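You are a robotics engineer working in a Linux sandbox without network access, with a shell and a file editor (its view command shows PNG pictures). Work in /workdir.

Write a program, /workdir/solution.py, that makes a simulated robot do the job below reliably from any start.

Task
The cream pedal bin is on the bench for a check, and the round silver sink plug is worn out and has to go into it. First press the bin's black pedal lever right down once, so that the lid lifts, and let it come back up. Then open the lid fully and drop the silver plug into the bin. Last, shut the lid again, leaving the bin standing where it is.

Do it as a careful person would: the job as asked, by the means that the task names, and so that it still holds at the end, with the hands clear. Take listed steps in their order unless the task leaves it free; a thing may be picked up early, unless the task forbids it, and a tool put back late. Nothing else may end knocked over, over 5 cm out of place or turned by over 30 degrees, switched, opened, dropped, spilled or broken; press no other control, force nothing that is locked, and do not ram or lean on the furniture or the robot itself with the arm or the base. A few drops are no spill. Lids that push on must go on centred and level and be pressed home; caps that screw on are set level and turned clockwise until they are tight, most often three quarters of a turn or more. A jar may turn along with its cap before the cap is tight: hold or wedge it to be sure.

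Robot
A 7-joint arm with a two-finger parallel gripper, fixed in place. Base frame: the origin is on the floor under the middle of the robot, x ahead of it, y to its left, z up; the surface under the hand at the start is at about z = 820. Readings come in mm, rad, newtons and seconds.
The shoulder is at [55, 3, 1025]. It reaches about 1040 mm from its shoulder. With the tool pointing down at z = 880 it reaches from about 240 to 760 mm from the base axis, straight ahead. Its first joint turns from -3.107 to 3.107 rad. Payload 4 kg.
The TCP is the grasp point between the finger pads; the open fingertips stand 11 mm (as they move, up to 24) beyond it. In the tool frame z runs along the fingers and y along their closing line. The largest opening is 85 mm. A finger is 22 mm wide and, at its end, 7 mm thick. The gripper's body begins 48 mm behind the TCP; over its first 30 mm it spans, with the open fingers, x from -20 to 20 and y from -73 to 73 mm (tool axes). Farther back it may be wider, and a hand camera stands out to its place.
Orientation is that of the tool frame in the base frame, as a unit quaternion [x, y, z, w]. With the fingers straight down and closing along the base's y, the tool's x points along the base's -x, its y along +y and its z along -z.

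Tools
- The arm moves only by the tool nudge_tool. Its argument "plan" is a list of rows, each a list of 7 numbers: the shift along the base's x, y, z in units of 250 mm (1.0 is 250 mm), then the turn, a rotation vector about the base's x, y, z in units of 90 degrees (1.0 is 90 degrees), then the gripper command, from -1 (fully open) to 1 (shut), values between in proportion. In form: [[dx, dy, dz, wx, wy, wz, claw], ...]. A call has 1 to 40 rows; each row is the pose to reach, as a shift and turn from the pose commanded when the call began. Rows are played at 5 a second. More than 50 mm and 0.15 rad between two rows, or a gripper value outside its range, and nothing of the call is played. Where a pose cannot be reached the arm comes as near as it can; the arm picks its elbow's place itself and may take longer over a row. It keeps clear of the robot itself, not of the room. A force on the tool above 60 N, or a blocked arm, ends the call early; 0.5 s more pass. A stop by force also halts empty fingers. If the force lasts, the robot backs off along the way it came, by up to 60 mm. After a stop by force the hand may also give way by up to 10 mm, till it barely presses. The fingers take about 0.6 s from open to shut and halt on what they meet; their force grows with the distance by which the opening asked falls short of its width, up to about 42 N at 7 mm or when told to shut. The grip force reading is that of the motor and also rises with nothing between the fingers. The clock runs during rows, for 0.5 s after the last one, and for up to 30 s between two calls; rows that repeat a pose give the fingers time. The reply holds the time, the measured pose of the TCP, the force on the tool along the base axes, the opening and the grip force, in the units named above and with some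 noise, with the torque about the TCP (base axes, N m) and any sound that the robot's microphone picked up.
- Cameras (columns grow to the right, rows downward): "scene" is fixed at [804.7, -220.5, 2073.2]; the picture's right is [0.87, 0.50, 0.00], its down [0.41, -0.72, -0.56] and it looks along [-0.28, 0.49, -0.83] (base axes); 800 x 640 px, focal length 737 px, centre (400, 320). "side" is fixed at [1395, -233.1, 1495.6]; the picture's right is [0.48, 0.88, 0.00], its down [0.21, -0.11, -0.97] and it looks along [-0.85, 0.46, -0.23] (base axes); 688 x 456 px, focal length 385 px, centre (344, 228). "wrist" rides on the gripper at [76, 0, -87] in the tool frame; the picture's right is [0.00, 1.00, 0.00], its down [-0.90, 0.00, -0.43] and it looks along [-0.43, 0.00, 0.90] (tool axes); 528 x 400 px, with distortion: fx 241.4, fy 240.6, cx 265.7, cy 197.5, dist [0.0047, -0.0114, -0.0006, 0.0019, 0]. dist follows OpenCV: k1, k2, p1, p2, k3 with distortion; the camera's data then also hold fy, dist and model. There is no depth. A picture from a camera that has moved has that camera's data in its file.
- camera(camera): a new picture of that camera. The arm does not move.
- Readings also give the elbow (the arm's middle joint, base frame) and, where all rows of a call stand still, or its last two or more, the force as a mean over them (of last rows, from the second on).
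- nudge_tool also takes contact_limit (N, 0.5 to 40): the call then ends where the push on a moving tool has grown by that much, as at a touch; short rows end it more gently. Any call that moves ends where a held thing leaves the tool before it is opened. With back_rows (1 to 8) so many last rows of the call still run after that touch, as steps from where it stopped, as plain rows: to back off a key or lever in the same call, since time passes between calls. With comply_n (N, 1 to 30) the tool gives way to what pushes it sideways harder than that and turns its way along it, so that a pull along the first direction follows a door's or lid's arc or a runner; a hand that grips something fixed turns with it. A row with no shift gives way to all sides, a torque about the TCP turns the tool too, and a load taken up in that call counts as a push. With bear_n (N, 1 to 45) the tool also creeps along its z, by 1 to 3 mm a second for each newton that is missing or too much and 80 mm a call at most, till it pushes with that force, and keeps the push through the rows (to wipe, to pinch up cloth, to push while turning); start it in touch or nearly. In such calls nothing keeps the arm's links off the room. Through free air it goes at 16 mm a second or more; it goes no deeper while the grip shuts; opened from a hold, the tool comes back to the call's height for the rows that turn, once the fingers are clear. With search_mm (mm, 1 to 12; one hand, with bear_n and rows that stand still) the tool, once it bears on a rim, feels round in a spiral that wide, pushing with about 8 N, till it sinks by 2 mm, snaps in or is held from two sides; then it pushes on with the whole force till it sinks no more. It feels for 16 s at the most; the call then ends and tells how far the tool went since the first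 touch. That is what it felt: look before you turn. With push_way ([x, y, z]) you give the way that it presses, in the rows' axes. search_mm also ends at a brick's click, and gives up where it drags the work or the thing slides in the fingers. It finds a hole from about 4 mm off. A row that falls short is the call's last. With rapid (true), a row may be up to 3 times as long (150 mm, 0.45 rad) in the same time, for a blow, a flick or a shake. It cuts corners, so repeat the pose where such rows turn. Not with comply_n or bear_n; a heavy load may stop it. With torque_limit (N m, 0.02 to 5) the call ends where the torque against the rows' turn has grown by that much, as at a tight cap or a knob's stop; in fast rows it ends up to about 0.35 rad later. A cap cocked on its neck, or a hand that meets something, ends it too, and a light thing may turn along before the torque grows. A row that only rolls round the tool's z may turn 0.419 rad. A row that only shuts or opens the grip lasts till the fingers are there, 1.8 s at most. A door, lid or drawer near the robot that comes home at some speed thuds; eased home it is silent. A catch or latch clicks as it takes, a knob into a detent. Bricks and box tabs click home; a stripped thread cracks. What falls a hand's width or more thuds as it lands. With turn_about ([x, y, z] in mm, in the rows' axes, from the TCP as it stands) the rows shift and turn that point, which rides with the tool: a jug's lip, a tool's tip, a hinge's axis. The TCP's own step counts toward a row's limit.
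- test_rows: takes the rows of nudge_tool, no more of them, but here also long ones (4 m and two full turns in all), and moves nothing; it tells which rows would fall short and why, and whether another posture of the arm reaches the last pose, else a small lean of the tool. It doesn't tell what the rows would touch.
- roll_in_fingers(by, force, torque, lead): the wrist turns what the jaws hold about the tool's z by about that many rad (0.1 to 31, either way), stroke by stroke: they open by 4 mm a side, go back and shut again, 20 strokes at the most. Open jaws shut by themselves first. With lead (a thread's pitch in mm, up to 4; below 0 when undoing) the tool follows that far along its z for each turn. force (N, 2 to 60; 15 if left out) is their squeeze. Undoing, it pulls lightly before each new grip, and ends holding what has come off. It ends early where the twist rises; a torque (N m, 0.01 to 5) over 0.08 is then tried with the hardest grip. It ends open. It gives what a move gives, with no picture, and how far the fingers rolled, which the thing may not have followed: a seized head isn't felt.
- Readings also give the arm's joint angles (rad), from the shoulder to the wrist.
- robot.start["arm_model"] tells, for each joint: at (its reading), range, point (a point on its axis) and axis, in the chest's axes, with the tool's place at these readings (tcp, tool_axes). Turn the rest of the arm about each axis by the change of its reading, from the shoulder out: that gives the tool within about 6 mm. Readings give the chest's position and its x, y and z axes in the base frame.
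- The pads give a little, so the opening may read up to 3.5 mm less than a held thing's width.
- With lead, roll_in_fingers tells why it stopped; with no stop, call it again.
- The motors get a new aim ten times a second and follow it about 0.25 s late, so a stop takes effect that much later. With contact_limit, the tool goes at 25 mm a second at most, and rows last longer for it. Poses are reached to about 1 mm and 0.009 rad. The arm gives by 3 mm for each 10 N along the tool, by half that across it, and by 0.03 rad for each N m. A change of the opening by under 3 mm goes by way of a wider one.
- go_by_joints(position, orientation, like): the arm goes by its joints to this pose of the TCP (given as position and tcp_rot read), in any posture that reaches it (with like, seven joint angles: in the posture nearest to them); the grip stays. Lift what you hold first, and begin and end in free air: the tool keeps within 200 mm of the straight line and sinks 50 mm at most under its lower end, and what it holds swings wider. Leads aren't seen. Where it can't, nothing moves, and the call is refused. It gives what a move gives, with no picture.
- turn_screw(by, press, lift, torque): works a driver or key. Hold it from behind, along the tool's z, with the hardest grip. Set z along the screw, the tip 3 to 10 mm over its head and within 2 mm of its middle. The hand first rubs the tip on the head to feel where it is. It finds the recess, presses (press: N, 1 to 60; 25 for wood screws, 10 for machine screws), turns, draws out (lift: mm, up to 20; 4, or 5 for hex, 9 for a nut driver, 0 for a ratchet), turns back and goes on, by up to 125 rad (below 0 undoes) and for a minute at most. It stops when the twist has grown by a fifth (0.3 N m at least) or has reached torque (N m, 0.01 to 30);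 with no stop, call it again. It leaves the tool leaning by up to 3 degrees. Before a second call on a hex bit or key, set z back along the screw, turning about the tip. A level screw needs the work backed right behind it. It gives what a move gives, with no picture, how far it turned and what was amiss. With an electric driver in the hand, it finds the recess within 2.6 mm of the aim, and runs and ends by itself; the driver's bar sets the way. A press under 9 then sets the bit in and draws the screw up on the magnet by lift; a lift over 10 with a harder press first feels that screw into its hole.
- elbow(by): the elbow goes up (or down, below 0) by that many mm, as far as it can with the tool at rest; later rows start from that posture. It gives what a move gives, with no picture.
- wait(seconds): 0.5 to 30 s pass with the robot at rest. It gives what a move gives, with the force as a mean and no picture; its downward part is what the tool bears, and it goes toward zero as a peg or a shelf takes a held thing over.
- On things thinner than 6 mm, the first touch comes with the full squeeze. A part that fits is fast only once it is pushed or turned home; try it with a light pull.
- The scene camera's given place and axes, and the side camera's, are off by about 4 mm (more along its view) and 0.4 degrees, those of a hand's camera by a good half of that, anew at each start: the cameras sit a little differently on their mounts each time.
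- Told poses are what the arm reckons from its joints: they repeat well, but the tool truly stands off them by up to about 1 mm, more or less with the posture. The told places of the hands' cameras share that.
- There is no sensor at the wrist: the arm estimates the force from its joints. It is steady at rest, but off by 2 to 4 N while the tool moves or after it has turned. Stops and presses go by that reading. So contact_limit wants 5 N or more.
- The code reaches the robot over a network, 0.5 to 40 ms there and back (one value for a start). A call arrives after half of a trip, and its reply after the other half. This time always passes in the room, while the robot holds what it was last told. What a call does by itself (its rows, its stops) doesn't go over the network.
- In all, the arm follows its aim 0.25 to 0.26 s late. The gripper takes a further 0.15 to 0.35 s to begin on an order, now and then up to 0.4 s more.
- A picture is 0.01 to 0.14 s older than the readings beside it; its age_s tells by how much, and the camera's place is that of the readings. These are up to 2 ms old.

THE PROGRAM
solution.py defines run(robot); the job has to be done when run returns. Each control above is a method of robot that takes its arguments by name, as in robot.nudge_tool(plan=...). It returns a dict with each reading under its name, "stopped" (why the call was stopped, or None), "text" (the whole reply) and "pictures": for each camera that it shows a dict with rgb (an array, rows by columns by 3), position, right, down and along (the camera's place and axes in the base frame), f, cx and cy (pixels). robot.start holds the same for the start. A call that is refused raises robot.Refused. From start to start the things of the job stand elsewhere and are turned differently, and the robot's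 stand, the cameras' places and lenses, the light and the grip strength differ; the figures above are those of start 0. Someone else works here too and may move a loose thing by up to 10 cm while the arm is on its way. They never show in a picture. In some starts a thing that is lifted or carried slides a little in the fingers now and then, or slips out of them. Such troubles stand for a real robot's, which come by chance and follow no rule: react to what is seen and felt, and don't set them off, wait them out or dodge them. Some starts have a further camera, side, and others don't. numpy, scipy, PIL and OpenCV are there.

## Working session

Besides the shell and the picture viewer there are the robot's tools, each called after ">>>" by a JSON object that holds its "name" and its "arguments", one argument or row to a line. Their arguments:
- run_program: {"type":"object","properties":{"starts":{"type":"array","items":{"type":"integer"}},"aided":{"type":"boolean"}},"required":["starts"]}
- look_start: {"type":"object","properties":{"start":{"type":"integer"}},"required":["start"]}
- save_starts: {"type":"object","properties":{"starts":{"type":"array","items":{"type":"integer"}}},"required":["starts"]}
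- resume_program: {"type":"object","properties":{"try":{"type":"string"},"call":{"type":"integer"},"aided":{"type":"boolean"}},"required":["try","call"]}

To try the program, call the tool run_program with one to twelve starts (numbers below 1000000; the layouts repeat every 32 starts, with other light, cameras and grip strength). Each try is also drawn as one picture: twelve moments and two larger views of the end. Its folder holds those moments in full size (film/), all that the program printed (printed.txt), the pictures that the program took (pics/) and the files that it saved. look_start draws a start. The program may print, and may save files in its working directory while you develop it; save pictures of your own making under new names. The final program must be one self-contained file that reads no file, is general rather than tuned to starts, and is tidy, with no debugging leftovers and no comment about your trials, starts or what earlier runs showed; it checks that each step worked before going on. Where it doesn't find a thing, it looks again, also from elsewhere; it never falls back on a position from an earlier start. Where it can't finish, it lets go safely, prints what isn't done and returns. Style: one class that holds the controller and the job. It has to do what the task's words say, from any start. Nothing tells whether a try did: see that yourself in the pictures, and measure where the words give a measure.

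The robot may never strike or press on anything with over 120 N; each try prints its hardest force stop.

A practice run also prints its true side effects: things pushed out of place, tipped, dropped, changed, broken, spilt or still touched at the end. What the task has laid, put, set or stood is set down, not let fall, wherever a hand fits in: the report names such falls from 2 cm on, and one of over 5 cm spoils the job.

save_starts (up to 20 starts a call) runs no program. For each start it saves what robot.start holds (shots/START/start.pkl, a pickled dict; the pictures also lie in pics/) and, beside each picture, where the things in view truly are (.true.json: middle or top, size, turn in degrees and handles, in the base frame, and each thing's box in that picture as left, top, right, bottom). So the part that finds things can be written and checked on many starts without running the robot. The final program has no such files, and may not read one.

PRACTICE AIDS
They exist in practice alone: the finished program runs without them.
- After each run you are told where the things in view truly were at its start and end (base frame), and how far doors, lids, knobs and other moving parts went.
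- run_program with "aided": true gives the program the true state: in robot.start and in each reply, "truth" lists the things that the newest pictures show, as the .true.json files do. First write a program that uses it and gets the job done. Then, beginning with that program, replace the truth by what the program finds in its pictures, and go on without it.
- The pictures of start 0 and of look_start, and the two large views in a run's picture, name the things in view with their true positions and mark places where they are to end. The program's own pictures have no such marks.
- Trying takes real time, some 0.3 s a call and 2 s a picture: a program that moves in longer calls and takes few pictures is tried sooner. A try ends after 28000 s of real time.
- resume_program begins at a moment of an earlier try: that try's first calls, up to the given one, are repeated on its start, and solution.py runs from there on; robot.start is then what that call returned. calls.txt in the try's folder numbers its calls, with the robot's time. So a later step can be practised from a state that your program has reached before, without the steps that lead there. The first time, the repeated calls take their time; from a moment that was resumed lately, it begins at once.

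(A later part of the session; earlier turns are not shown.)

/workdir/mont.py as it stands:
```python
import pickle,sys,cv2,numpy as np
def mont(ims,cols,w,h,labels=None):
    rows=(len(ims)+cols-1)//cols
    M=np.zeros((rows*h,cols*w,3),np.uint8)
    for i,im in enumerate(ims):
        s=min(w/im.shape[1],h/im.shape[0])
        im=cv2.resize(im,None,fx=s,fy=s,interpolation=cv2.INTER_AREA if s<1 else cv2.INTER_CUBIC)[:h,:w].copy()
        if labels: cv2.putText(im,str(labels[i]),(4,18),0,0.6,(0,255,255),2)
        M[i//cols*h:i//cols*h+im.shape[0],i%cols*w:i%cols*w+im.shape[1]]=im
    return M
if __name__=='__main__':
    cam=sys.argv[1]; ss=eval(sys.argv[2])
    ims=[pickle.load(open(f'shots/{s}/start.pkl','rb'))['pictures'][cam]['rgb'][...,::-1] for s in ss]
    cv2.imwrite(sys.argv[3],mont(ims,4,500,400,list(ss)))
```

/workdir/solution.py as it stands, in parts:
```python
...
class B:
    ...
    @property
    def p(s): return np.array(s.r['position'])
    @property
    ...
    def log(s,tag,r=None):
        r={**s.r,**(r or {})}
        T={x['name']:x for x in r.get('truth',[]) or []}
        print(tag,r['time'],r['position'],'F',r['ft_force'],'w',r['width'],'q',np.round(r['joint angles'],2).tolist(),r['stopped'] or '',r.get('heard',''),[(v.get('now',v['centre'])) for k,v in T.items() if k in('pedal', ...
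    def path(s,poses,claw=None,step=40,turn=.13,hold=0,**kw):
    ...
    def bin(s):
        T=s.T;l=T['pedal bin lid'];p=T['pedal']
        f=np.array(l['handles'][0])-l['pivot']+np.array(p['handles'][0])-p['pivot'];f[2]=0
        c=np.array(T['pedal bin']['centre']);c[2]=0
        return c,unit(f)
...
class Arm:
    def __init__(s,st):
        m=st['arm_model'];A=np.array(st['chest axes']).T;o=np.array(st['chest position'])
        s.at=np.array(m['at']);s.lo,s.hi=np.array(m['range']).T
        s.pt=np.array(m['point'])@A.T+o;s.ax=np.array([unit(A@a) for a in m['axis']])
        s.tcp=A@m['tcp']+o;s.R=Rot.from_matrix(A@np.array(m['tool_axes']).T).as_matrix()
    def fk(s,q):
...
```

```bash
cd /workdir; grep -v "^pic\|^{" runs/005*/printed.txt | sed 's/, .810.0, 240.0, 833.0.//' | cut -c1-220; python3 -c "
from mont import *
import glob
f=sorted(glob.glob('runs/005*/pics/*.png'))[3:]
cv2.imwrite('v/a.png',mont([cv2.imread(x) for x in f[:6]],3,660,500))"
```

```text
want [-1.94 -0.34 -1.68  2.15  2.15  0.47 -1.08]
joints 11.4 [562.7, -178.1, 1193.1] F [-1.2, 0.9, -2.6] w 85.1 q [-1.94, -0.32, -1.7, 2.15, 2.13, 0.48, -1.05]   [-0.0, -0.0, [733.0, -331.0, 992.0]]

near 12.4 [610.7, -221.3, 1172.3] F [-0.3, -2.3, -2.7] w 85.1 q [-2.34, -0.38, -1.93, 2.0, 2.28, 0.3, -1.17]   [-0.0, -0.0, [733.0, -331.0, 992.0]]
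in 13.2 [632.7, -240.1, 1198.1] F [-0.2, 0.3, -4.4] w 85.1 q [-2.48, -0.38, -2.06, 1.95, 2.39, 0.37, -1.26]   [-0.0, -0.0, [733.0, -331.0, 992.0]]
off-8 14.0 [631.6, -240.5, 1205.2] F [-1.4, 0.1, -4.3] w 85.1 q [-2.46, -0.38, -2.03, 1.94, 2.37, 0.35, -1.23]   [-0.0, -0.0, [733.0, -331.0, 992.0]]
off-5 14.8 [633.3, -240.8, 1207.4] F [-0.9, -0.7, -4.6] w 85.1 q [-2.44, -0.39, -2.0, 1.92, 2.34, 0.34, -1.21]   [-0.0, -0.0, [733.0, -331.0, 992.0]]
off-2 15.6 [630.5, -241.1, 1210.6] F [-1.0, -0.5, -4.0] w 85.1 q [-2.44, -0.37, -2.01, 1.93, 2.36, 0.35, -1.22]   [-0.0, -0.0, [733.0, -331.0, 992.0]]
off1 16.3 [632.5, -239.5, 1213.6] F [-1.5, -0.1, -5.2] w 85.1 q [-2.43, -0.38, -1.99, 1.92, 2.34, 0.33, -1.2]   [-0.0, 0.4, [733.0, -331.0, 992.0]]
off4 17.2 [632.5, -240.3, 1216.7] F [-0.3, 1.0, -6.2] w 85.1 q [-2.42, -0.38, -1.97, 1.91, 2.32, 0.3, -1.18]   [-0.0, 1.0, [733.0, -331.0, 992.0]]
th10 18.2 [636.5, -244.5, 1258.0] F [-1.8, -0.7, -4.8] w 85.1 q [-2.29, -0.46, -1.68, 1.78, 2.13, 0.03, -1.04]   [-0.0, 10.0, [733.0, -331.0, 992.0]]
th20 19.1 [646.1, -253.5, 1300.5] F [-1.2, -0.6, -3.7] w 85.1 q [-2.32, -0.58, -1.48, 1.61, 2.15, -0.28, -1.14]   [-0.0, 19.7, [733.0, -331.0, 992.0]]
th30 20.0 [661.3, -266.8, 1342.0] F [-0.6, 1.6, -5.7] w 85.1 q [-2.44, -0.62, -1.42, 1.4, 2.19, -0.53, -1.25]   [-0.0, 29.8, [733.0, -331.0, 992.0]]
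th40 21.0 [681.1, -284.4, 1377.1] F [-0.8, 1.2, -3.2] w 85.1 q [-2.62, -0.62, -1.47, 1.18, 2.23, -0.71, -1.34]   [-0.0, 39.3, [733.0, -331.0, 992.0]]
th50 22.4 [703.0, -304.6, 1411.4] F [-0.8, 0.7, -4.4] w 85.1 q [-2.77, -0.65, -1.5, 0.99, 2.2, -0.78, -1.4]   [-0.0, 49.6, [733.0, -331.0, 992.0]]
th60 23.7 [731.4, -329.3, 1437.7] F [-2.8, 0.1, -2.9] w 85.1 q [-3.0, -0.69, -1.56, 0.71, 2.15, -0.92, -1.51]   [-0.0, 59.7, [733.0, -331.0, 992.0]]
th70 24.5 [739.4, -334.5, 1442.5] F [-1.7, -0.1, -2.6] w 85.1 q [-3.06, -0.7, -1.57, 0.63, 2.14, -0.95, -1.54]   [-0.0, 62.0, [733.0, -331.0, 992.0]]
th75 25.2 [739.4, -335.4, 1443.1] F [-1.6, -0.4, -3.1] w 85.1 q [-3.06, -0.72, -1.51, 0.63, 2.07, -0.97, -1.53]   [-0.0, 62.2, [733.0, -331.0, 992.0]]
th78 26.0 [739.5, -335.5, 1442.7] F [-1.4, -0.9, -3.3] w 85.1 q [-3.06, -0.72, -1.51, 0.63, 2.08, -0.97, -1.53]   [-0.0, 62.2, [733.0, -331.0, 992.0]]
th80 26.7 [740.8, -335.8, 1442.3] F [-1.7, -1.1, -3.3] w 85.1 q [-3.06, -0.72, -1.51, 0.62, 2.07, -0.97, -1.53]   [-0.0, 62.3, [733.0, -331.0, 992.0]]
th82 27.4 [740.7, -335.8, 1442.4] F [-1.7, -0.9, -3.5] w 85.1 q [-3.06, -0.72, -1.51, 0.63, 2.07, -0.97, -1.53]   [-0.0, 62.3, [733.0, -331.0, 992.0]]
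th84 28.2 [740.9, -336.2, 1442.7] F [-2.1, -0.8, -3.3] w 85.1 q [-3.07, -0.72, -1.51, 0.62, 2.07, -0.97, -1.53]   [-0.0, 62.5, [733.0, -331.0, 992.0]]
th86 28.9 [741.0, -336.3, 1442.4] F [-2.2, -0.6, -3.4] w 85.1 q [-3.07, -0.72, -1.51, 0.62, 2.07, -0.97, -1.53]   [-0.0, 62.5, [733.0, -331.0, 992.0]]
th88 29.7 [741.3, -337.2, 1442.3] F [-1.9, -0.4, -3.7] w 85.1 q [-3.06, -0.73, -1.51, 0.64, 2.07, -0.96, -1.52]   [-0.0, 62.7, [733.0, -331.0, 992.0]]
th90 30.4 [741.3, -337.1, 1442.2] F [-1.7, -0.2, -3.6] w 85.1 q [-3.06, -0.73, -1.51, 0.64, 2.07, -0.96, -1.52]   [-0.0, 62.7, [733.0, -331.0, 992.0]]
w 32.9 [741.4, -337.2, 1442.2] F [-1.8, -0.3, -3.6] w 85.1 q [-3.06, -0.73, -1.51, 0.64, 2.07, -0.96, -1.52]   [-0.0, 62.7, [733.0, -331.0, 992.0]]
back 34.3 [656.7, -260.4, 1415.3] F [-2.2, 0.9, -3.6] w 85.1 q [-2.52, -0.65, -1.26, 1.18, 2.15, -0.8, -1.31]  thud [-0.0, -0.0, [733.0, -331.0, 992.0]]
```

View /workdir/v/a.png

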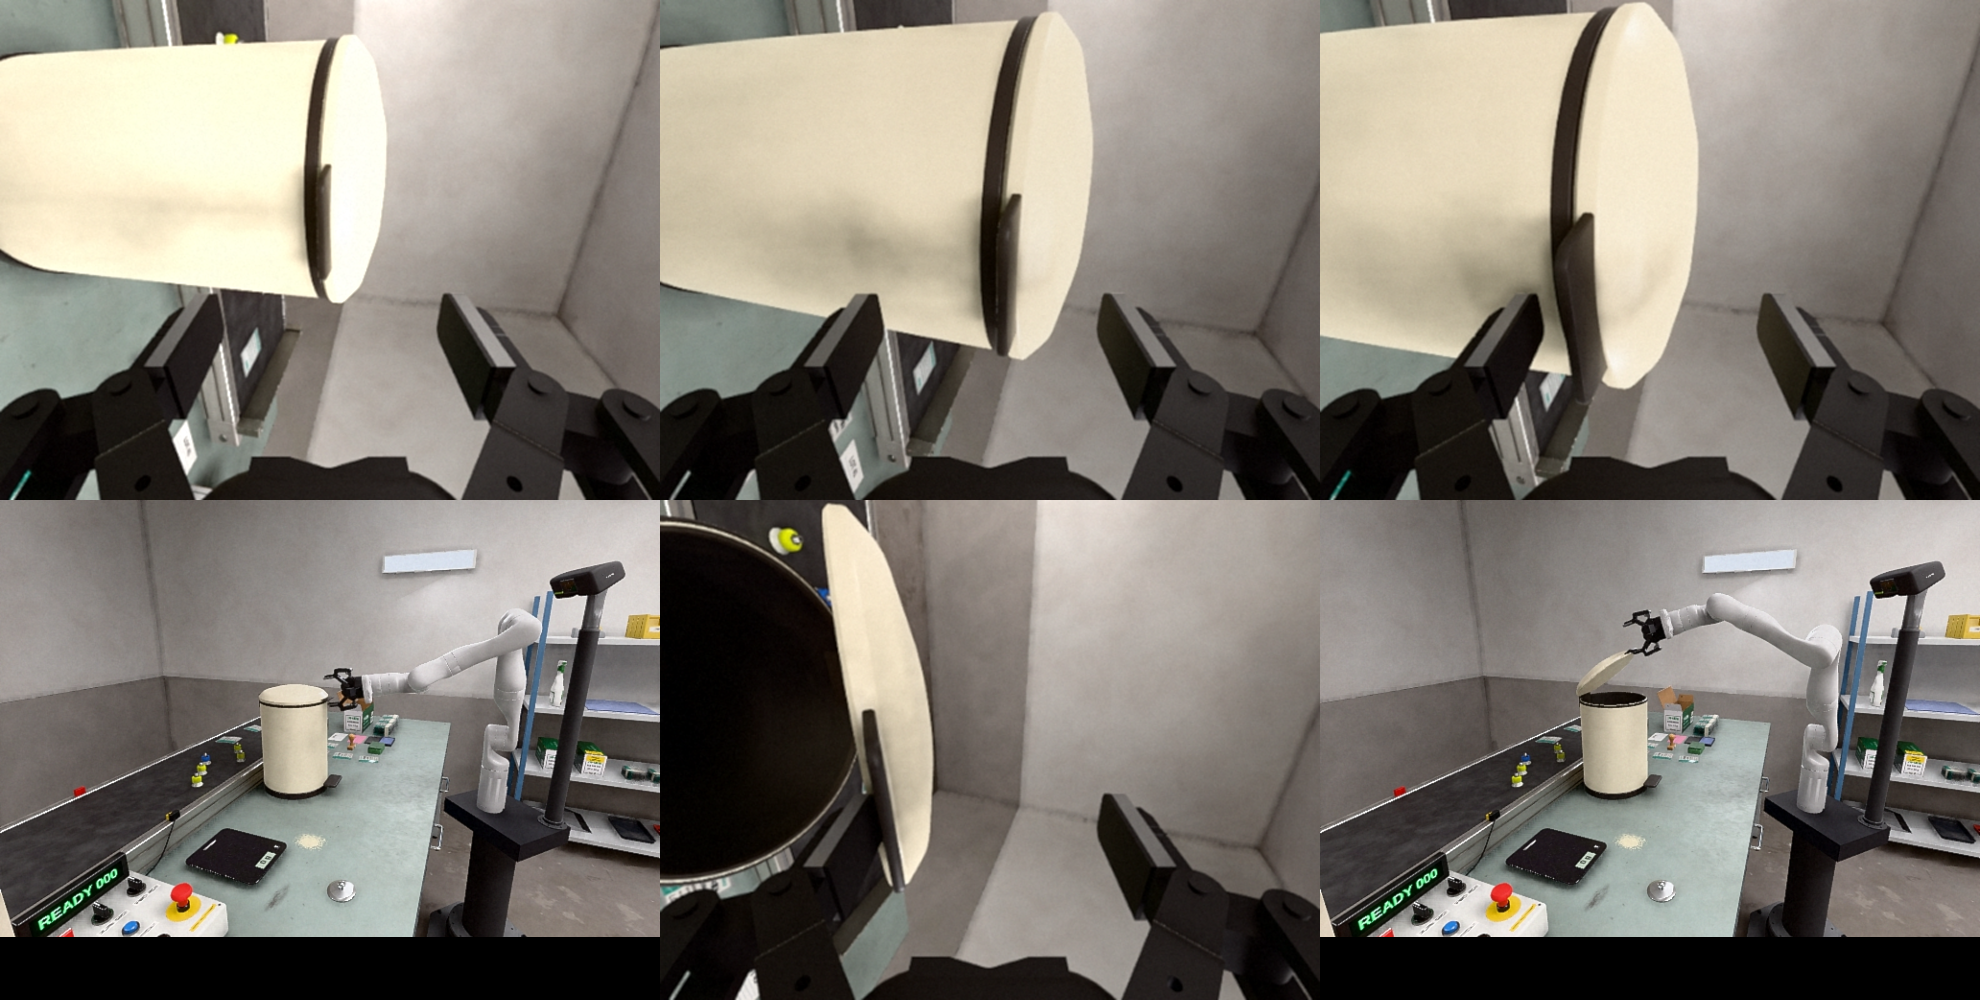

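```bash
mkdir -p /workdir/src; cd /workdir; cat > src/a_head.py <<'E'
"""Pedal bin: tread the pedal once, open the lid, drop the sink plug in, shut the lid.

Lengths are in mm and poses are 4 x 4 matrices in the base frame. Most geometry works on
stacks of poses, so that many ways to do a step can be compared on a model of the arm.
"""
import itertools
import warnings

import cv2
import numpy as np
from scipy import ndimage, optimize
from scipy.spatial.transform import Rotation

UP = np.array([0.0, 0.0, 1.0])
BENCH = 820.0

# The bin. Radii count from its axis, heights from the floor.
BIN_RADIUS = 125.0
HINGE_Z = BENCH + 349
LID_STOP = np.radians(94)

# The hand and the robot's own camera mast.
OPEN, SHUT = 85.0, 0.0
MAST = np.array([-50.0, 165.0])
MAST_HEAD = np.array([-20.0, 160.0, 1543.0])


def unit(v):
    return v / np.linalg.norm(v, axis=-1, keepdims=True)


def dot(a, b):
    return np.sum(a * b, axis=-1, keepdims=True)


def level(angle):
    """The horizontal unit vector with this bearing."""
    return np.stack([np.cos(angle), np.sin(angle), np.zeros_like(angle)], axis=-1)


def pose(position, z, x):
    """The pose with the given z axis and an x axis as near to x as can be."""
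    position, z, x = np.broadcast_arrays(position, unit(z), x)
    x = unit(x - z * dot(x, z))
    out = np.zeros(z.shape[:-1] + (4, 4))
    out[..., :3, :] = np.stack([x, np.cross(z, x), z, position], axis=-1)
    out[..., 3, 3] = 1
    return out


def shifted(poses, by):
    out = np.array(poses)
    out[..., :3, 3] += by
    return out


def turn_between(a, b):
    """The rotation vector (base axes) that takes pose a to pose b."""
    turn = b[..., :3, :3] @ np.swapaxes(a[..., :3, :3], -1, -2)
    vectors = Rotation.from_matrix(turn.reshape(-1, 3, 3)).as_rotvec()
    return vectors.reshape(turn.shape[:-1])


def slab_distance(*excess):
    """Signed distance to a box or cylinder, from how far a point is beyond each bound."""
    excess = np.stack(np.broadcast_arrays(*excess))
    return np.linalg.norm(np.maximum(excess, 0), axis=0) + np.minimum(excess.max(axis=0), 0)


E
cat > src/b_arm.py <<'E'
class PedalBinJob:
    """The controller (arm model, motion, sight) and the steps of the job."""

    def __init__(self, robot):
        self.robot = robot
        self.reading = robot.start
        self.aim = self.measured()
        self.opening = OPEN
        self.heard = []
        self.bin = None
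        self.lid = 0.0
        self.load_arm(robot.start)

    # ---------------------------------------------------------------- model of the arm

    def load_arm(self, start):
        model = start["arm_model"]
        axes, origin = np.array(start["chest axes"]), np.array(start["chest position"])
        self.model_at = np.array(model["at"])
        self.low, self.high = np.array(model["range"]).T
        self.joint_points = np.vstack([model["point"], model["tcp"]]) @ axes + origin
        self.joint_axes = unit(np.array(model["axis"]) @ axes)
        self.tool_axes = Rotation.from_matrix((np.array(model["tool_axes"]) @ axes).T).as_matrix()
        self.shoulder = np.append(self.joint_points[0, :2], self.joint_points[1, 2])
        self.limbs = np.linalg.norm(np.diff(self.joint_points[1::2], axis=0), axis=1)

    def forward(self, joints):
        """The tool's pose, and a point on each joint's axis with its direction."""
        turn = np.broadcast_to(np.eye(3), joints.shape[:-1] + (3, 3))
        point = np.broadcast_to(self.joint_points[0], joints.shape[:-1] + (3,))
        points, axes = [], []
        for i, axis in enumerate(self.joint_axes):
            points.append(point)
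            axes.append(turn @ axis)
            k = np.cross(np.eye(3), axis)
            by = (joints[..., i] - self.model_at[i])[..., None, None]
            turn = turn @ (np.eye(3) + np.sin(by) * k + (1 - np.cos(by)) * (k @ k))
            point = point + turn @ (self.joint_points[i + 1] - self.joint_points[i])
        tool = turn @ self.tool_axes
        return pose(point, tool[..., 2], tool[..., 0]), np.stack(points, -2), np.stack(axes, -2)

    def reach(self, joints, goals, rounds=3):
        """Bring postures to poses with least joint motion; also tells which got there."""
        for _ in range(rounds):
            tool, points, axes = self.forward(joints)
            miss = np.hstack([(goals - tool)[:, :3, 3] / 300, turn_between(tool, goals)])
            sweep = np.cross(axes, tool[:, None, :3, 3] - points) / 300
            jt = np.concatenate([sweep, axes], axis=-1)
            normal = np.swapaxes(jt, 1, 2) @ jt + 1e-3 * np.eye(6)
            joints = joints + (jt @ np.linalg.solve(normal, miss[..., None]))[..., 0]
        return joints, np.linalg.norm(miss, axis=1) < 0.01

    def postures(self, goals):
        """Elbow-up postures for each pose: five swings of the elbow, two bends of the wrist."""
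        upper, fore, hand = self.limbs
        line = (goals[:, :3, 3] - hand * goals[:, :3, 2] - self.shoulder)[:, None]
        span = np.clip(np.linalg.norm(line, axis=-1, keepdims=True), 200, upper + fore - 1)
        along = unit(line)
        side = unit(np.cross(UP, along))
        swing = np.array([0, -0.45, 0.45, -0.9, 0.9])[:, None]
        out = np.cross(along, side) * np.cos(swing) + side * np.sin(swing)
        rise = np.arccos((upper ** 2 + span ** 2 - fore ** 2) / (2 * upper * span))
        elbow = upper * (along * np.cos(rise) + out * np.sin(rise))
        hinge, forearm = np.cross(out, along), span * along - elbow
        first, second = (pose(elbow, z, np.cross(hinge, z))[..., :3, :3] for z in (elbow, forearm))
        straight = self.forward(np.zeros(7))[0][:3, :3]
        third = np.swapaxes(second, -1, -2) @ goals[:, None, :3, :3] @ straight.T
        with warnings.catch_warnings():
            warnings.simplefilter("ignore")
            shoulder, wrist = (Rotation.from_matrix(m.reshape(-1, 3, 3)).as_euler("ZYZ")
                               for m in (first, third))
        bend = np.arccos(dot(unit(elbow), unit(forearm))).reshape(-1, 1)
        joints = np.hstack([shoulder * [1, 1, -1], bend, wrist * [-1, 1, -1]])
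        flipped = joints * [1, 1, 1, 1, 1, -1, 1] + [0, 0, 0, 0, np.pi, 0, np.pi]
        both = np.stack([joints, flipped], axis=1).reshape(len(goals), -1, 7)
        return (both + np.pi) % (2 * np.pi) - np.pi

    def joint_room(self, joints):
        return np.minimum(joints - self.low, self.high - joints).min(axis=-1)

    def clearance(self, joints, lid, fingers=True, floor=BENCH):
        """The least gap between the arm, as a chain of balls, and bench, bin and robot."""
        tool, points, _ = self.forward(joints)
        hand = [(0, 0, -255, 46), (0, 0, -205, 46), (0, 0, -155, 46), (0, 0, -110, 44),
                (55, 0, -160, 45), (78, 0, -97, 32)]
        if fingers:
            hand += [(0, 42, -55, 34), (0, -42, -55, 34), (0, 0, 15, 38),
                     (0, 42, -5, 20), (0, -42, -5, 20)]
        hand = np.array(hand, float)
        shoulder, elbow, wrist = (points[..., i, None, :] for i in (1, 3, 5))
        share = np.linspace(0.25, 1, 4)[:, None]
        balls = np.concatenate([
            shoulder + share * (elbow - shoulder), elbow + share * (wrist - elbow),
            tool[..., None, :3, 3] + hand[:, :3] @ np.swapaxes(tool[..., :3, :3], -1, -2)], -2)
        radii = np.concatenate([[55, 50, 60, 75, 60, 50, 50, 68], hand[:, 3]])
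        flat, z = balls[..., :2], balls[..., 2]
        column = slab_distance(np.linalg.norm(flat - self.shoulder[:2], axis=-1) - 65,
                               z - self.shoulder[2] - 60)
        column[..., :4] = np.inf
        gaps = [z - floor, column,
                slab_distance(np.linalg.norm(flat - MAST, axis=-1) - 30, z - MAST_HEAD[2]),
                slab_distance(*np.moveaxis(abs(balls - MAST_HEAD) - [60, 90, 38], -1, 0))]
        if self.bin is not None:
            gaps.append(slab_distance(np.linalg.norm(flat - self.bin[:2], axis=-1) - BIN_RADIUS,
                                      z - HINGE_Z))
            frame = self.lid_frame(lid)
            out, across, height = np.moveaxis(
                (balls - frame[..., None, :3, 3]) @ frame[..., :3, :3], -1, 0)
            gaps.append(slab_distance(np.hypot(out - BIN_RADIUS, across) - BIN_RADIUS,
                                      abs(height - 13) - 17))
            gaps.append(slab_distance(abs(out - 258) - 15, abs(across) - 38, abs(height - 2) - 3))
        return (np.min(gaps, axis=0) - radii).min(axis=-1)

    def lid_frame(self, angle):
        """The lid's frame at the hinge: x towards the tab, z out of the dome."""
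        angle = np.asarray(angle, float)[..., None]
        front = level(self.bin[2])
        hinge = np.append(self.bin[:2], HINGE_Z) - BIN_RADIUS * front
        return pose(hinge, UP * np.cos(angle) - front * np.sin(angle),
                    front * np.cos(angle) + UP * np.sin(angle))

    def rank(self, paths, costs, lids, start=None):
        """Rank tool paths by cost and by how freely the arm follows them from end to end.

        Gives (index of the path, its postures), best first.
        """
        wrists = paths[..., :3, 3] - self.limbs[2] * paths[..., :3, 2]
        spans = np.linalg.norm(wrists - self.shoulder, axis=-1)
        index = np.flatnonzero(spans.max(axis=1) < self.limbs[:2].sum() - 4)
        if not len(index):
            return []
        if start is None:
            joints = self.postures(paths[index, 0])
            index, joints = np.repeat(index, joints.shape[1]), joints.reshape(-1, 7)
        else:
            joints = np.tile(start, (len(index), 1))
        trails, worst = np.zeros((len(index), 0, 7)), np.zeros(len(index))
        for k, lid in enumerate(np.broadcast_to(lids, paths.shape[1])):
            joints, there = self.reach(joints, paths[index, k])
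            room, gap = self.joint_room(joints), self.clearance(joints, lid, fingers=False)
            strain = (8 * np.maximum(0.6 - room, 0) ** 2 + (np.maximum(55 - gap, 0) / 30) ** 2
                      + 8 * np.maximum(0.35 - joints[:, 1], 0) ** 2
                      + 3 * np.maximum(0.35 - abs(joints[:, 5]), 0) ** 2)
            keep = there & (room > 0.08) & (gap > 8)
            trails = np.concatenate([trails, joints[:, None]], axis=1)[keep]
            index, joints, worst = index[keep], joints[keep], np.maximum(worst, strain)[keep]
            if not len(index):
                return []
        steps = abs(np.diff(trails, axis=1)).max(axis=2)
        total = (np.asarray(costs)[index] + worst + 0.1 * steps.sum(axis=1)
                 + steps.max(axis=1, initial=0) ** 2 + 0.1 * abs(trails[:, :, 2]).mean(axis=1)
                 + 0.04 * abs(trails[:, 0] - self.joints()).max(axis=1))
        self.totals = np.sort(total)  #DEV
        return [(index[i], trails[i]) for i in np.argsort(total)[:200]]

    def route(self, goal, seed):
        """A short, clear way through joint space from the present posture to goal."""
        start = self.joints()
        rng = np.random.default_rng(seed)
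        spread = rng.uniform(0, 1, (500, 1, 1)) * [0.5, 0.4, 0.5, 0.5, 0.5, 0.7, 0.5]
        detours = spread * (rng.normal(size=(500, 1, 7)) + 0.6 * rng.normal(size=(500, 2, 7)))
        detours[0] = 0
        ways = np.tile(np.linspace(start, goal, 4), (500, 1, 1))
        ways[:, 1:3] = np.clip(ways[:, 1:3] + detours, self.low + 0.1, self.high - 0.1)
        trails = np.moveaxis(np.linspace(ways[:, :-1], ways[:, 1:], 12), 0, 2).reshape(500, -1, 7)
        gaps = self.clearance(trails, self.lid, floor=BENCH + 70)
        ramp = 5.0 * np.arange(gaps.shape[1])
        wanted = np.minimum(70, np.minimum(gaps[0, 0] + ramp, gaps[0, -1] + ramp[::-1]))
        tips = self.forward(trails)[0][..., :3, 3]
        cost = (np.maximum(wanted - gaps, 0).max(axis=1) / 10
                + np.linalg.norm(np.diff(ways, axis=1), axis=2).sum(axis=1)
                + np.linalg.norm(np.diff(tips, axis=1), axis=2).sum(axis=1) / 400)
        cost[gaps.min(axis=1) < min(25, gaps[0, 0] - 3, gaps[0, -1] - 3)] = np.inf
        return ways[np.argmin(cost)] if np.isfinite(cost.min()) else None

    # ---------------------------------------------------------------- motion

    def measured(self):
        axes = Rotation.from_quat(self.reading["tcp_rot"]).as_matrix()
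        return pose(np.array(self.reading["position"]), axes[:, 2], axes[:, 0])

    def joints(self):
        return np.array(self.reading["joint angles"])

    def note(self, reading):
        self.reading = reading
        if reading.get("heard"):
            self.heard.append(str(reading["heard"]))

    @staticmethod
    def densify(start, goals, step, turn=0.12):
        """Poses along straight lines from start through the goals, at most a step apart."""
        poses = []
        for goal in goals:
            shift, spin = (goal - start)[:3, 3], turn_between(start, goal)
            count = np.ceil(max(np.linalg.norm(shift) / step, np.linalg.norm(spin) / turn, 1))
            for share in np.arange(1, count + 1) / count:
                axes = Rotation.from_rotvec(spin * share).as_matrix() @ start[:3, :3]
                poses.append(pose(start[:3, 3] + shift * share, axes[:, 2], axes[:, 0]))
            start = goal
        return np.array(poses)

    def rows(self, poses):
        claw = np.full((len(poses), 1), 1 - 2 * self.opening / OPEN)
        return np.hstack([(poses - self.aim)[:, :3, 3] / 250,
                          turn_between(self.aim, poses) / (np.pi / 2), claw]).tolist()

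    def in_reach(self, goals):
        """Whether the robot itself expects to reach these poses in turn."""
        try:
            return "fall short" not in self.robot.test_rows(plan=self.rows(goals))["text"]
        except self.robot.Refused:
            return False

    def move(self, goals, speed=150, slack=6, **limits):
        """Go through the goals on straight lines. False if the tool was stopped or fell short."""
        poses = self.densify(self.aim, np.reshape(goals, (-1, 4, 4)), speed / 5)
        poses = np.concatenate([poses, poses[-1:], poses[-1:]])
        for part in np.array_split(poses, np.ceil(len(poses) / 40)):
            self.note(self.robot.nudge_tool(plan=self.rows(part), **limits))
            self.aim = part[-1]
            short = np.linalg.norm((self.aim - self.measured())[:3, 3]) > slack
            if self.reading["stopped"] or short or "short" in self.reading["text"]:
                self.aim = self.measured()
                return False
        return True

    def grip(self, opening):
        if opening != self.opening:
            self.opening = opening
            self.note(self.robot.nudge_tool(plan=self.rows(np.array([self.aim] * 5))))

    def hop(self, goal):
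        """Go straight through joint space, in pieces in which the tool swings only a little."""
        trail = np.linspace(self.joints(), goal, 9)
        tools = self.forward(trail)[0]
        tips = tools[:, :3, 3]
        if (np.linalg.norm(tips - np.linspace(tips[0], tips[-1], 9), axis=1).max() > 100
                or tips[:, 2].min() < min(tips[0, 2], tips[-1, 2]) - 25):
            return self.hop(trail[4]) and self.hop(goal)
        try:
            self.note(self.robot.go_by_joints(
                position=tips[-1].tolist(), like=goal.tolist(),
                orientation=Rotation.from_matrix(tools[-1, :3, :3]).as_quat().tolist()))
        except self.robot.Refused as why:
            print("REFUSED", why, np.round(goal, 2))  #DEV
            return False
        self.aim = self.measured()
        return not self.reading["stopped"] and abs(self.joints() - goal).max() < 0.3

    def travel(self, goal):
        """Go to a posture through free air."""
        for seed in range(3):
            way = self.route(goal, seed)
            if way is not None and all(self.hop(posture) for posture in way[1:]):
                return True
        return False

    def begin(self, paths, costs, lids):
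        """Go to the start of the best path that the arm can follow, and give its index."""
        tried = []
        for index, trail in self.rank(paths, costs, lids):
            if any(abs(trail - other).max() < 0.5 for other in tried):
                continue
            if self.travel(trail[0]) and self.in_reach(paths[index]):
                return index
            print("NOT FOLLOWED", np.round(trail[[0, -1]], 2))  #DEV
            tried.append(trail)
            if len(tried) == 5:
                break
        return None

    def hook(self, angle, pitch, yaw, out, across, gap, roll, opening=OPEN):
        """The pose that puts one fingertip a gap under a spot (out, across) of the lid.

        The fingers point at the hinge, turned by yaw in the lid's plane and by pitch towards
        its dome; the other finger is on the dome's side. roll (1 or -1) swaps the two.
        """
        frame = self.lid_frame(angle)
        forth, side, normal, hinge = np.moveaxis(frame[..., :3, :], -1, 0)
        pitch, yaw, out, across, gap, roll = (
            np.asarray(v, float)[..., None] for v in (pitch, yaw, out, across, gap, roll))
        heading = -forth * np.cos(yaw) - side * np.sin(yaw)
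        z = heading * np.cos(pitch) + normal * np.sin(pitch)
        y = normal * np.cos(pitch) - heading * np.sin(pitch)
        tip = hinge + forth * out + side * across - normal * gap
        return pose(tip + y * opening / 2 - z * self.fingertip(opening), z, roll * np.cross(y, z))

    @staticmethod
    def fingertip(opening):
        """How far the fingertips stand beyond the TCP."""
        return np.interp(opening, [0, 20, 40, 60, OPEN], [24, 24, 22.5, 19, 11])

E
cat > src/dev.py <<'E'
import pickle as _pk
def _truth(job):
    for x in job.reading.get('truth') or []: job.T[x['name']]=x
_note=PedalBinJob.note
def note(self,r):
    _note(self,r);T={x['name']:x for x in r.get('truth') or []};self.T.update(T)
    print('  ',r['time'],r['position'],'F',r.get('mean force',r['ft_force']),'w',r['width'],'q',np.round(r['joint angles'],2).tolist(),(r['stopped'] or '')[:90],r.get('heard',''),[(v.get('now',v['centre'])) for k,v in T.items() if k in('pedal bin lid','pedal bin')], [l for l in r['text'].split('\n') if 'short' in l])
PedalBinJob.note=note;PedalBinJob.T={}
def true_bin(job):
    _truth(job);T=job.T;l=T['pedal bin lid'];p=T['pedal']
    f=np.array(l['handles'][0])-l['pivot']+np.array(p['handles'][0])-p['pivot']
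    return np.array([*T['pedal bin']['centre'][:2],np.arctan2(f[1],f[0])])
_n=[0]
def pic(job,cam,tag):
    r=job.robot.camera(camera=cam);_n[0]+=1;r['reading']={k:v for k,v in job.reading.items() if k!='pictures'};r['T']=dict(job.T)
    _pk.dump(r,open(f'p{_n[0]:02d}_{cam}_{tag}.pkl','wb'));return r
E
cat > exp.py <<'E'
def run(robot):
    s=PedalBinJob(robot);s.bin=true_bin(s)
    o=np.array(list(itertools.product([-20,-5],[0,-25,25],[70,90],[0,-30,30],[1,-1])),float);o[:,:4]=np.radians(o[:,:4])
    th=np.radians(np.r_[0,0,np.arange(0,91,10)]);sh=th/th[-1]
    a0,g0,a1,g1,ro=o.T[...,None]
    out=np.r_[330,258+0*th[1:]];gap=np.r_[15,15,0*th[2:]]
    P=s.hook(th,a0+(a1-a0)*sh,g0+(g1-g0)*sh,out+11*abs(np.sin(g0+(g1-g0)*sh)),0,gap,ro)
    i=s.begin(P,.2*abs(o[:,1])+.2*abs(o[:,3]),th);print(np.degrees(o[i]),s.totals[:3])
    a0,g0,a1,g1,ro=o[i]
    def H(t,out=260,gap=0,ac=0):
        k=t/90;return s.hook(np.radians(t),a0+(a1-a0)*k,g0+(g1-g0)*k,out,ac,gap,ro)
    s.move(P[i,1:3],60);s.move(P[i,3:10],80)
    for t in(76,79,81,83,85,87,89): print(t);s.move(H(t),40)
    s.note(robot.wait(seconds=1));s.note(robot.wait(seconds=1))
    s.move(H(88,200,110));pic(s,'wrist','open');pic(s,'scene','open');pic(s,'side','open')
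    for t in(90,92,93,94,95): print(t);s.move(H(t),40)
    s.move(H(88,200,110))
E
cat > mk.sh <<'E'
cat src/[a-c]_*.py src/dev.py exp.py > solution.py
E
sh mk.sh
```

```text
(no output)
```

>>> {"name": "run_program", "arguments": {
  "starts": [6],
  "aided": true
}}

```text
start 6: the program ran to its end; ended at 46 s after 26 calls; force stops 0; side effects: none; picture: runs/006_start6/film.png
truly, at the start (base frame, mm): pedal middle [625.0, -12.0, 859.0], turned to -0.0 degrees (shut 0.0, open 6.0); pedal bin lid middle [763.0, -69.0, 1183.0], turned to -0.0 degrees (shut 0.0, open 94.0); plug middle [376.0, 269.0, 833.0], turned -33.0 degrees; pedal bin middle [764.0, -69.0, 992.0], turned -112.0 degrees
truly, at the end (base frame, mm): pedal middle [625.0, -12.0, 859.0], turned to -0.0 degrees (shut 0.0, open 6.0); pedal bin lid middle [901.0, -126.0, 1294.0], turned to 94.0 degrees (shut 0.0, open 94.0); plug middle [376.0, 269.0, 833.0], turned -33.0 degrees; pedal bin middle [764.0, -69.0, 992.0], turned -112.0 degrees
truly, parts that move: pedal turns from 0 (shut) to 6 (open) degrees: -0 at the start, -0 to -0 on the way, -0 at the end; pedal bin lid turns from 0 (shut) to 94 (open) degrees: -0 at the start, -0 to 94 on the way, 94 at the end
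.5, [764.0, -69.0, 992.0]] []
   20.7 [791.6, -76.5, 1455.9] F [0.78, 0.64, -4.29] w 85.2 q [0.13, 0.36, 0.03, 1.01, -2.02, -0.62, 0.57]   [69.2, [764.0, -69.0, 992.0]] []
76
   22.4 [814.0, -87.0, 1464.3] F [1.25, 1.25, -2.76] w 85.2 q [0.08, 0.41, 0.0, 0.94, -2.07, -0.56, 0.61]   [75.2, [764.0, -69.0, 992.0]] []
79
   23.7 [825.7, -92.3, 1467.2] F [0.55, 0.61, -1.2] w 85.2 q [0.06, 0.44, -0.01, 0.88, -2.09, -0.56, 0.63]   [78.3, [764.0, -69.0, 992.0]] []
81
   25.0 [833.4, -96.2, 1468.0] F [0.71, 0.75, -3.93] w 85.2 q [0.05, 0.46, -0.01, 0.87, -2.09, -0.53, 0.61]   [80.4, [764.0, -69.0, 992.0]] []
83
   26.3 [841.8, -99.5, 1470.0] F [1.51, -0.01, -3.26] w 85.2 q [0.04, 0.48, -0.02, 0.83, -2.1, -0.53, 0.63]   [82.4, [764.0, -69.0, 992.0]] []
85
   27.6 [849.6, -103.7, 1471.0] F [1.71, 0.65, -3.36] w 85.2 q [0.02, 0.5, -0.03, 0.8, -2.12, -0.52, 0.64]   [84.4, [764.0, -69.0, 992.0]] []
87
   28.9 [857.0, -107.2, 1471.4] F [0.73, 0.67, -2.59] w 85.2 q [0.01, 0.52, -0.04, 0.77, -2.12, -0.52, 0.64]   [86.4, [764.0, -69.0, 992.0]] []
89
   30.3 [864.7, -110.4, 1471.8] F [1.01, 1.27, -2.98] w 85.2 q [-0.0, 0.55, -0.04, 0.73, -2.13, -0.52, 0.65]   [88.3, [764.0, -69.0, 992.0]] []
   31.8 [864.7, -110.4, 1471.9] F [0.68, 1.48, -2.61] w 85.2 q [-0.0, 0.55, -0.04, 0.73, -2.13, -0.52, 0.65]   [88.3, [764.0, -69.0, 992.0]] []
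   33.3 [864.7, -110.4, 1471.9] F [1.21, 1.35, -1.95] w 85.2 q [-0.0, 0.55, -0.04, 0.73, -2.13, -0.52, 0.65]   [88.3, [764.0, -69.0, 992.0]] []
   35.2 [761.4, -67.2, 1408.1] F [1.93, 0.56, -2.0] w 85.2 q [0.29, 0.25, 0.23, 1.39, -1.52, -0.46, -0.12]   [88.3, [764.0, -69.0, 992.0]] []
90
   39.5 [869.1, -113.4, 1471.2] F [-0.16, 0.72, -2.59] w 85.2 q [0.0, 0.56, -0.03, 0.71, -2.15, -0.51, 0.66]   [89.5, [764.0, -69.0, 992.0]] []
92
   40.9 [876.7, -116.4, 1470.9] F [0.01, 1.45, -2.2] w 85.2 q [-0.01, 0.58, -0.04, 0.68, -2.16, -0.51, 0.67]   [91.4, [764.0, -69.0, 992.0]] []
93
   42.0 [880.8, -118.2, 1470.9] F [0.51, 0.8, -3.06] w 85.2 q [-0.01, 0.6, -0.04, 0.66, -2.17, -0.51, 0.67]   [94.0, [764.0, -69.0, 992.0]] []
94
   43.1 [884.7, -119.6, 1470.9] F [-0.06, 0.71, -3.1] w 85.2 q [-0.01, 0.61, -0.03, 0.65, -2.15, -0.49, 0.65]   [94.0, [764.0, -69.0, 992.0]] []
95
   44.2 [887.3, -121.6, 1471.2] F [-2.57, 2.1, -3.33] w 85.6 q [-0.02, 0.62, -0.04, 0.63, -2.16, -0.5, 0.66]   [94.0, [764.0, -69.0, 992.0]] []
   46.3 [761.5, -67.9, 1407.8] F [1.76, -0.02, -2.27] w 85.2 q [0.37, 0.25, 0.34, 1.4, -1.53, -0.43, -0.13]   [94.0, [764.0, -69.0, 992.0]] []
```

```bash
cd /workdir; head -8 runs/006*/printed.txt; python3 -c "
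from mont import *
import glob
f=sorted(glob.glob('runs/006*/pics/*.png'))[3:]
cv2.imwrite('v/a.png',mont([cv2.imread(x) for x in f[:6]],3,660,500))"
```

```text
   3.9 [475.6, 51.4, 1151.0] F [1.7, 0.7, -2.9] w 85.2 q [0.96, -0.34, 0.92, 1.96, -0.25, 0.74, 2.08]   [-0.0, [764.0, -69.0, 992.0]] []
   7.4 [478.7, -65.8, 1246.0] F [3.0, 0.6, -4.4] w 85.2 q [0.53, -0.56, 0.57, 2.31, -0.67, -0.07, 1.19]   [-0.0, [764.0, -69.0, 992.0]] []
   10.6 [530.0, -16.3, 1329.7] F [2.0, -0.5, -3.7] w 85.2 q [0.52, -0.21, 0.01, 2.07, -1.43, -0.93, 0.25]   [-0.0, [764.0, -69.0, 992.0]] []
   13.1 [573.5, 8.1, 1197.6] F [1.8, 0.2, -1.3] w 85.2 q [0.58, 0.24, -0.04, 1.76, -1.83, -1.32, -0.38]   [-0.0, [764.0, -69.0, 992.0]] []
[-20.         -25.          90.           0.         -57.29577951] [0.50369326 0.5044764  0.54368967]
   15.6 [639.5, -19.6, 1212.8] F [1.0, 0.07, -4.38] w 85.2 q [0.47, 0.32, 0.0, 1.58, -1.83, -1.21, -0.24]   [0.5, [764.0, -69.0, 992.0]] []
   20.7 [791.6, -76.5, 1455.9] F [0.78, 0.64, -4.29] w 85.2 q [0.13, 0.36, 0.03, 1.01, -2.02, -0.62, 0.57]   [69.2, [764.0, -69.0, 992.0]] []
76
```

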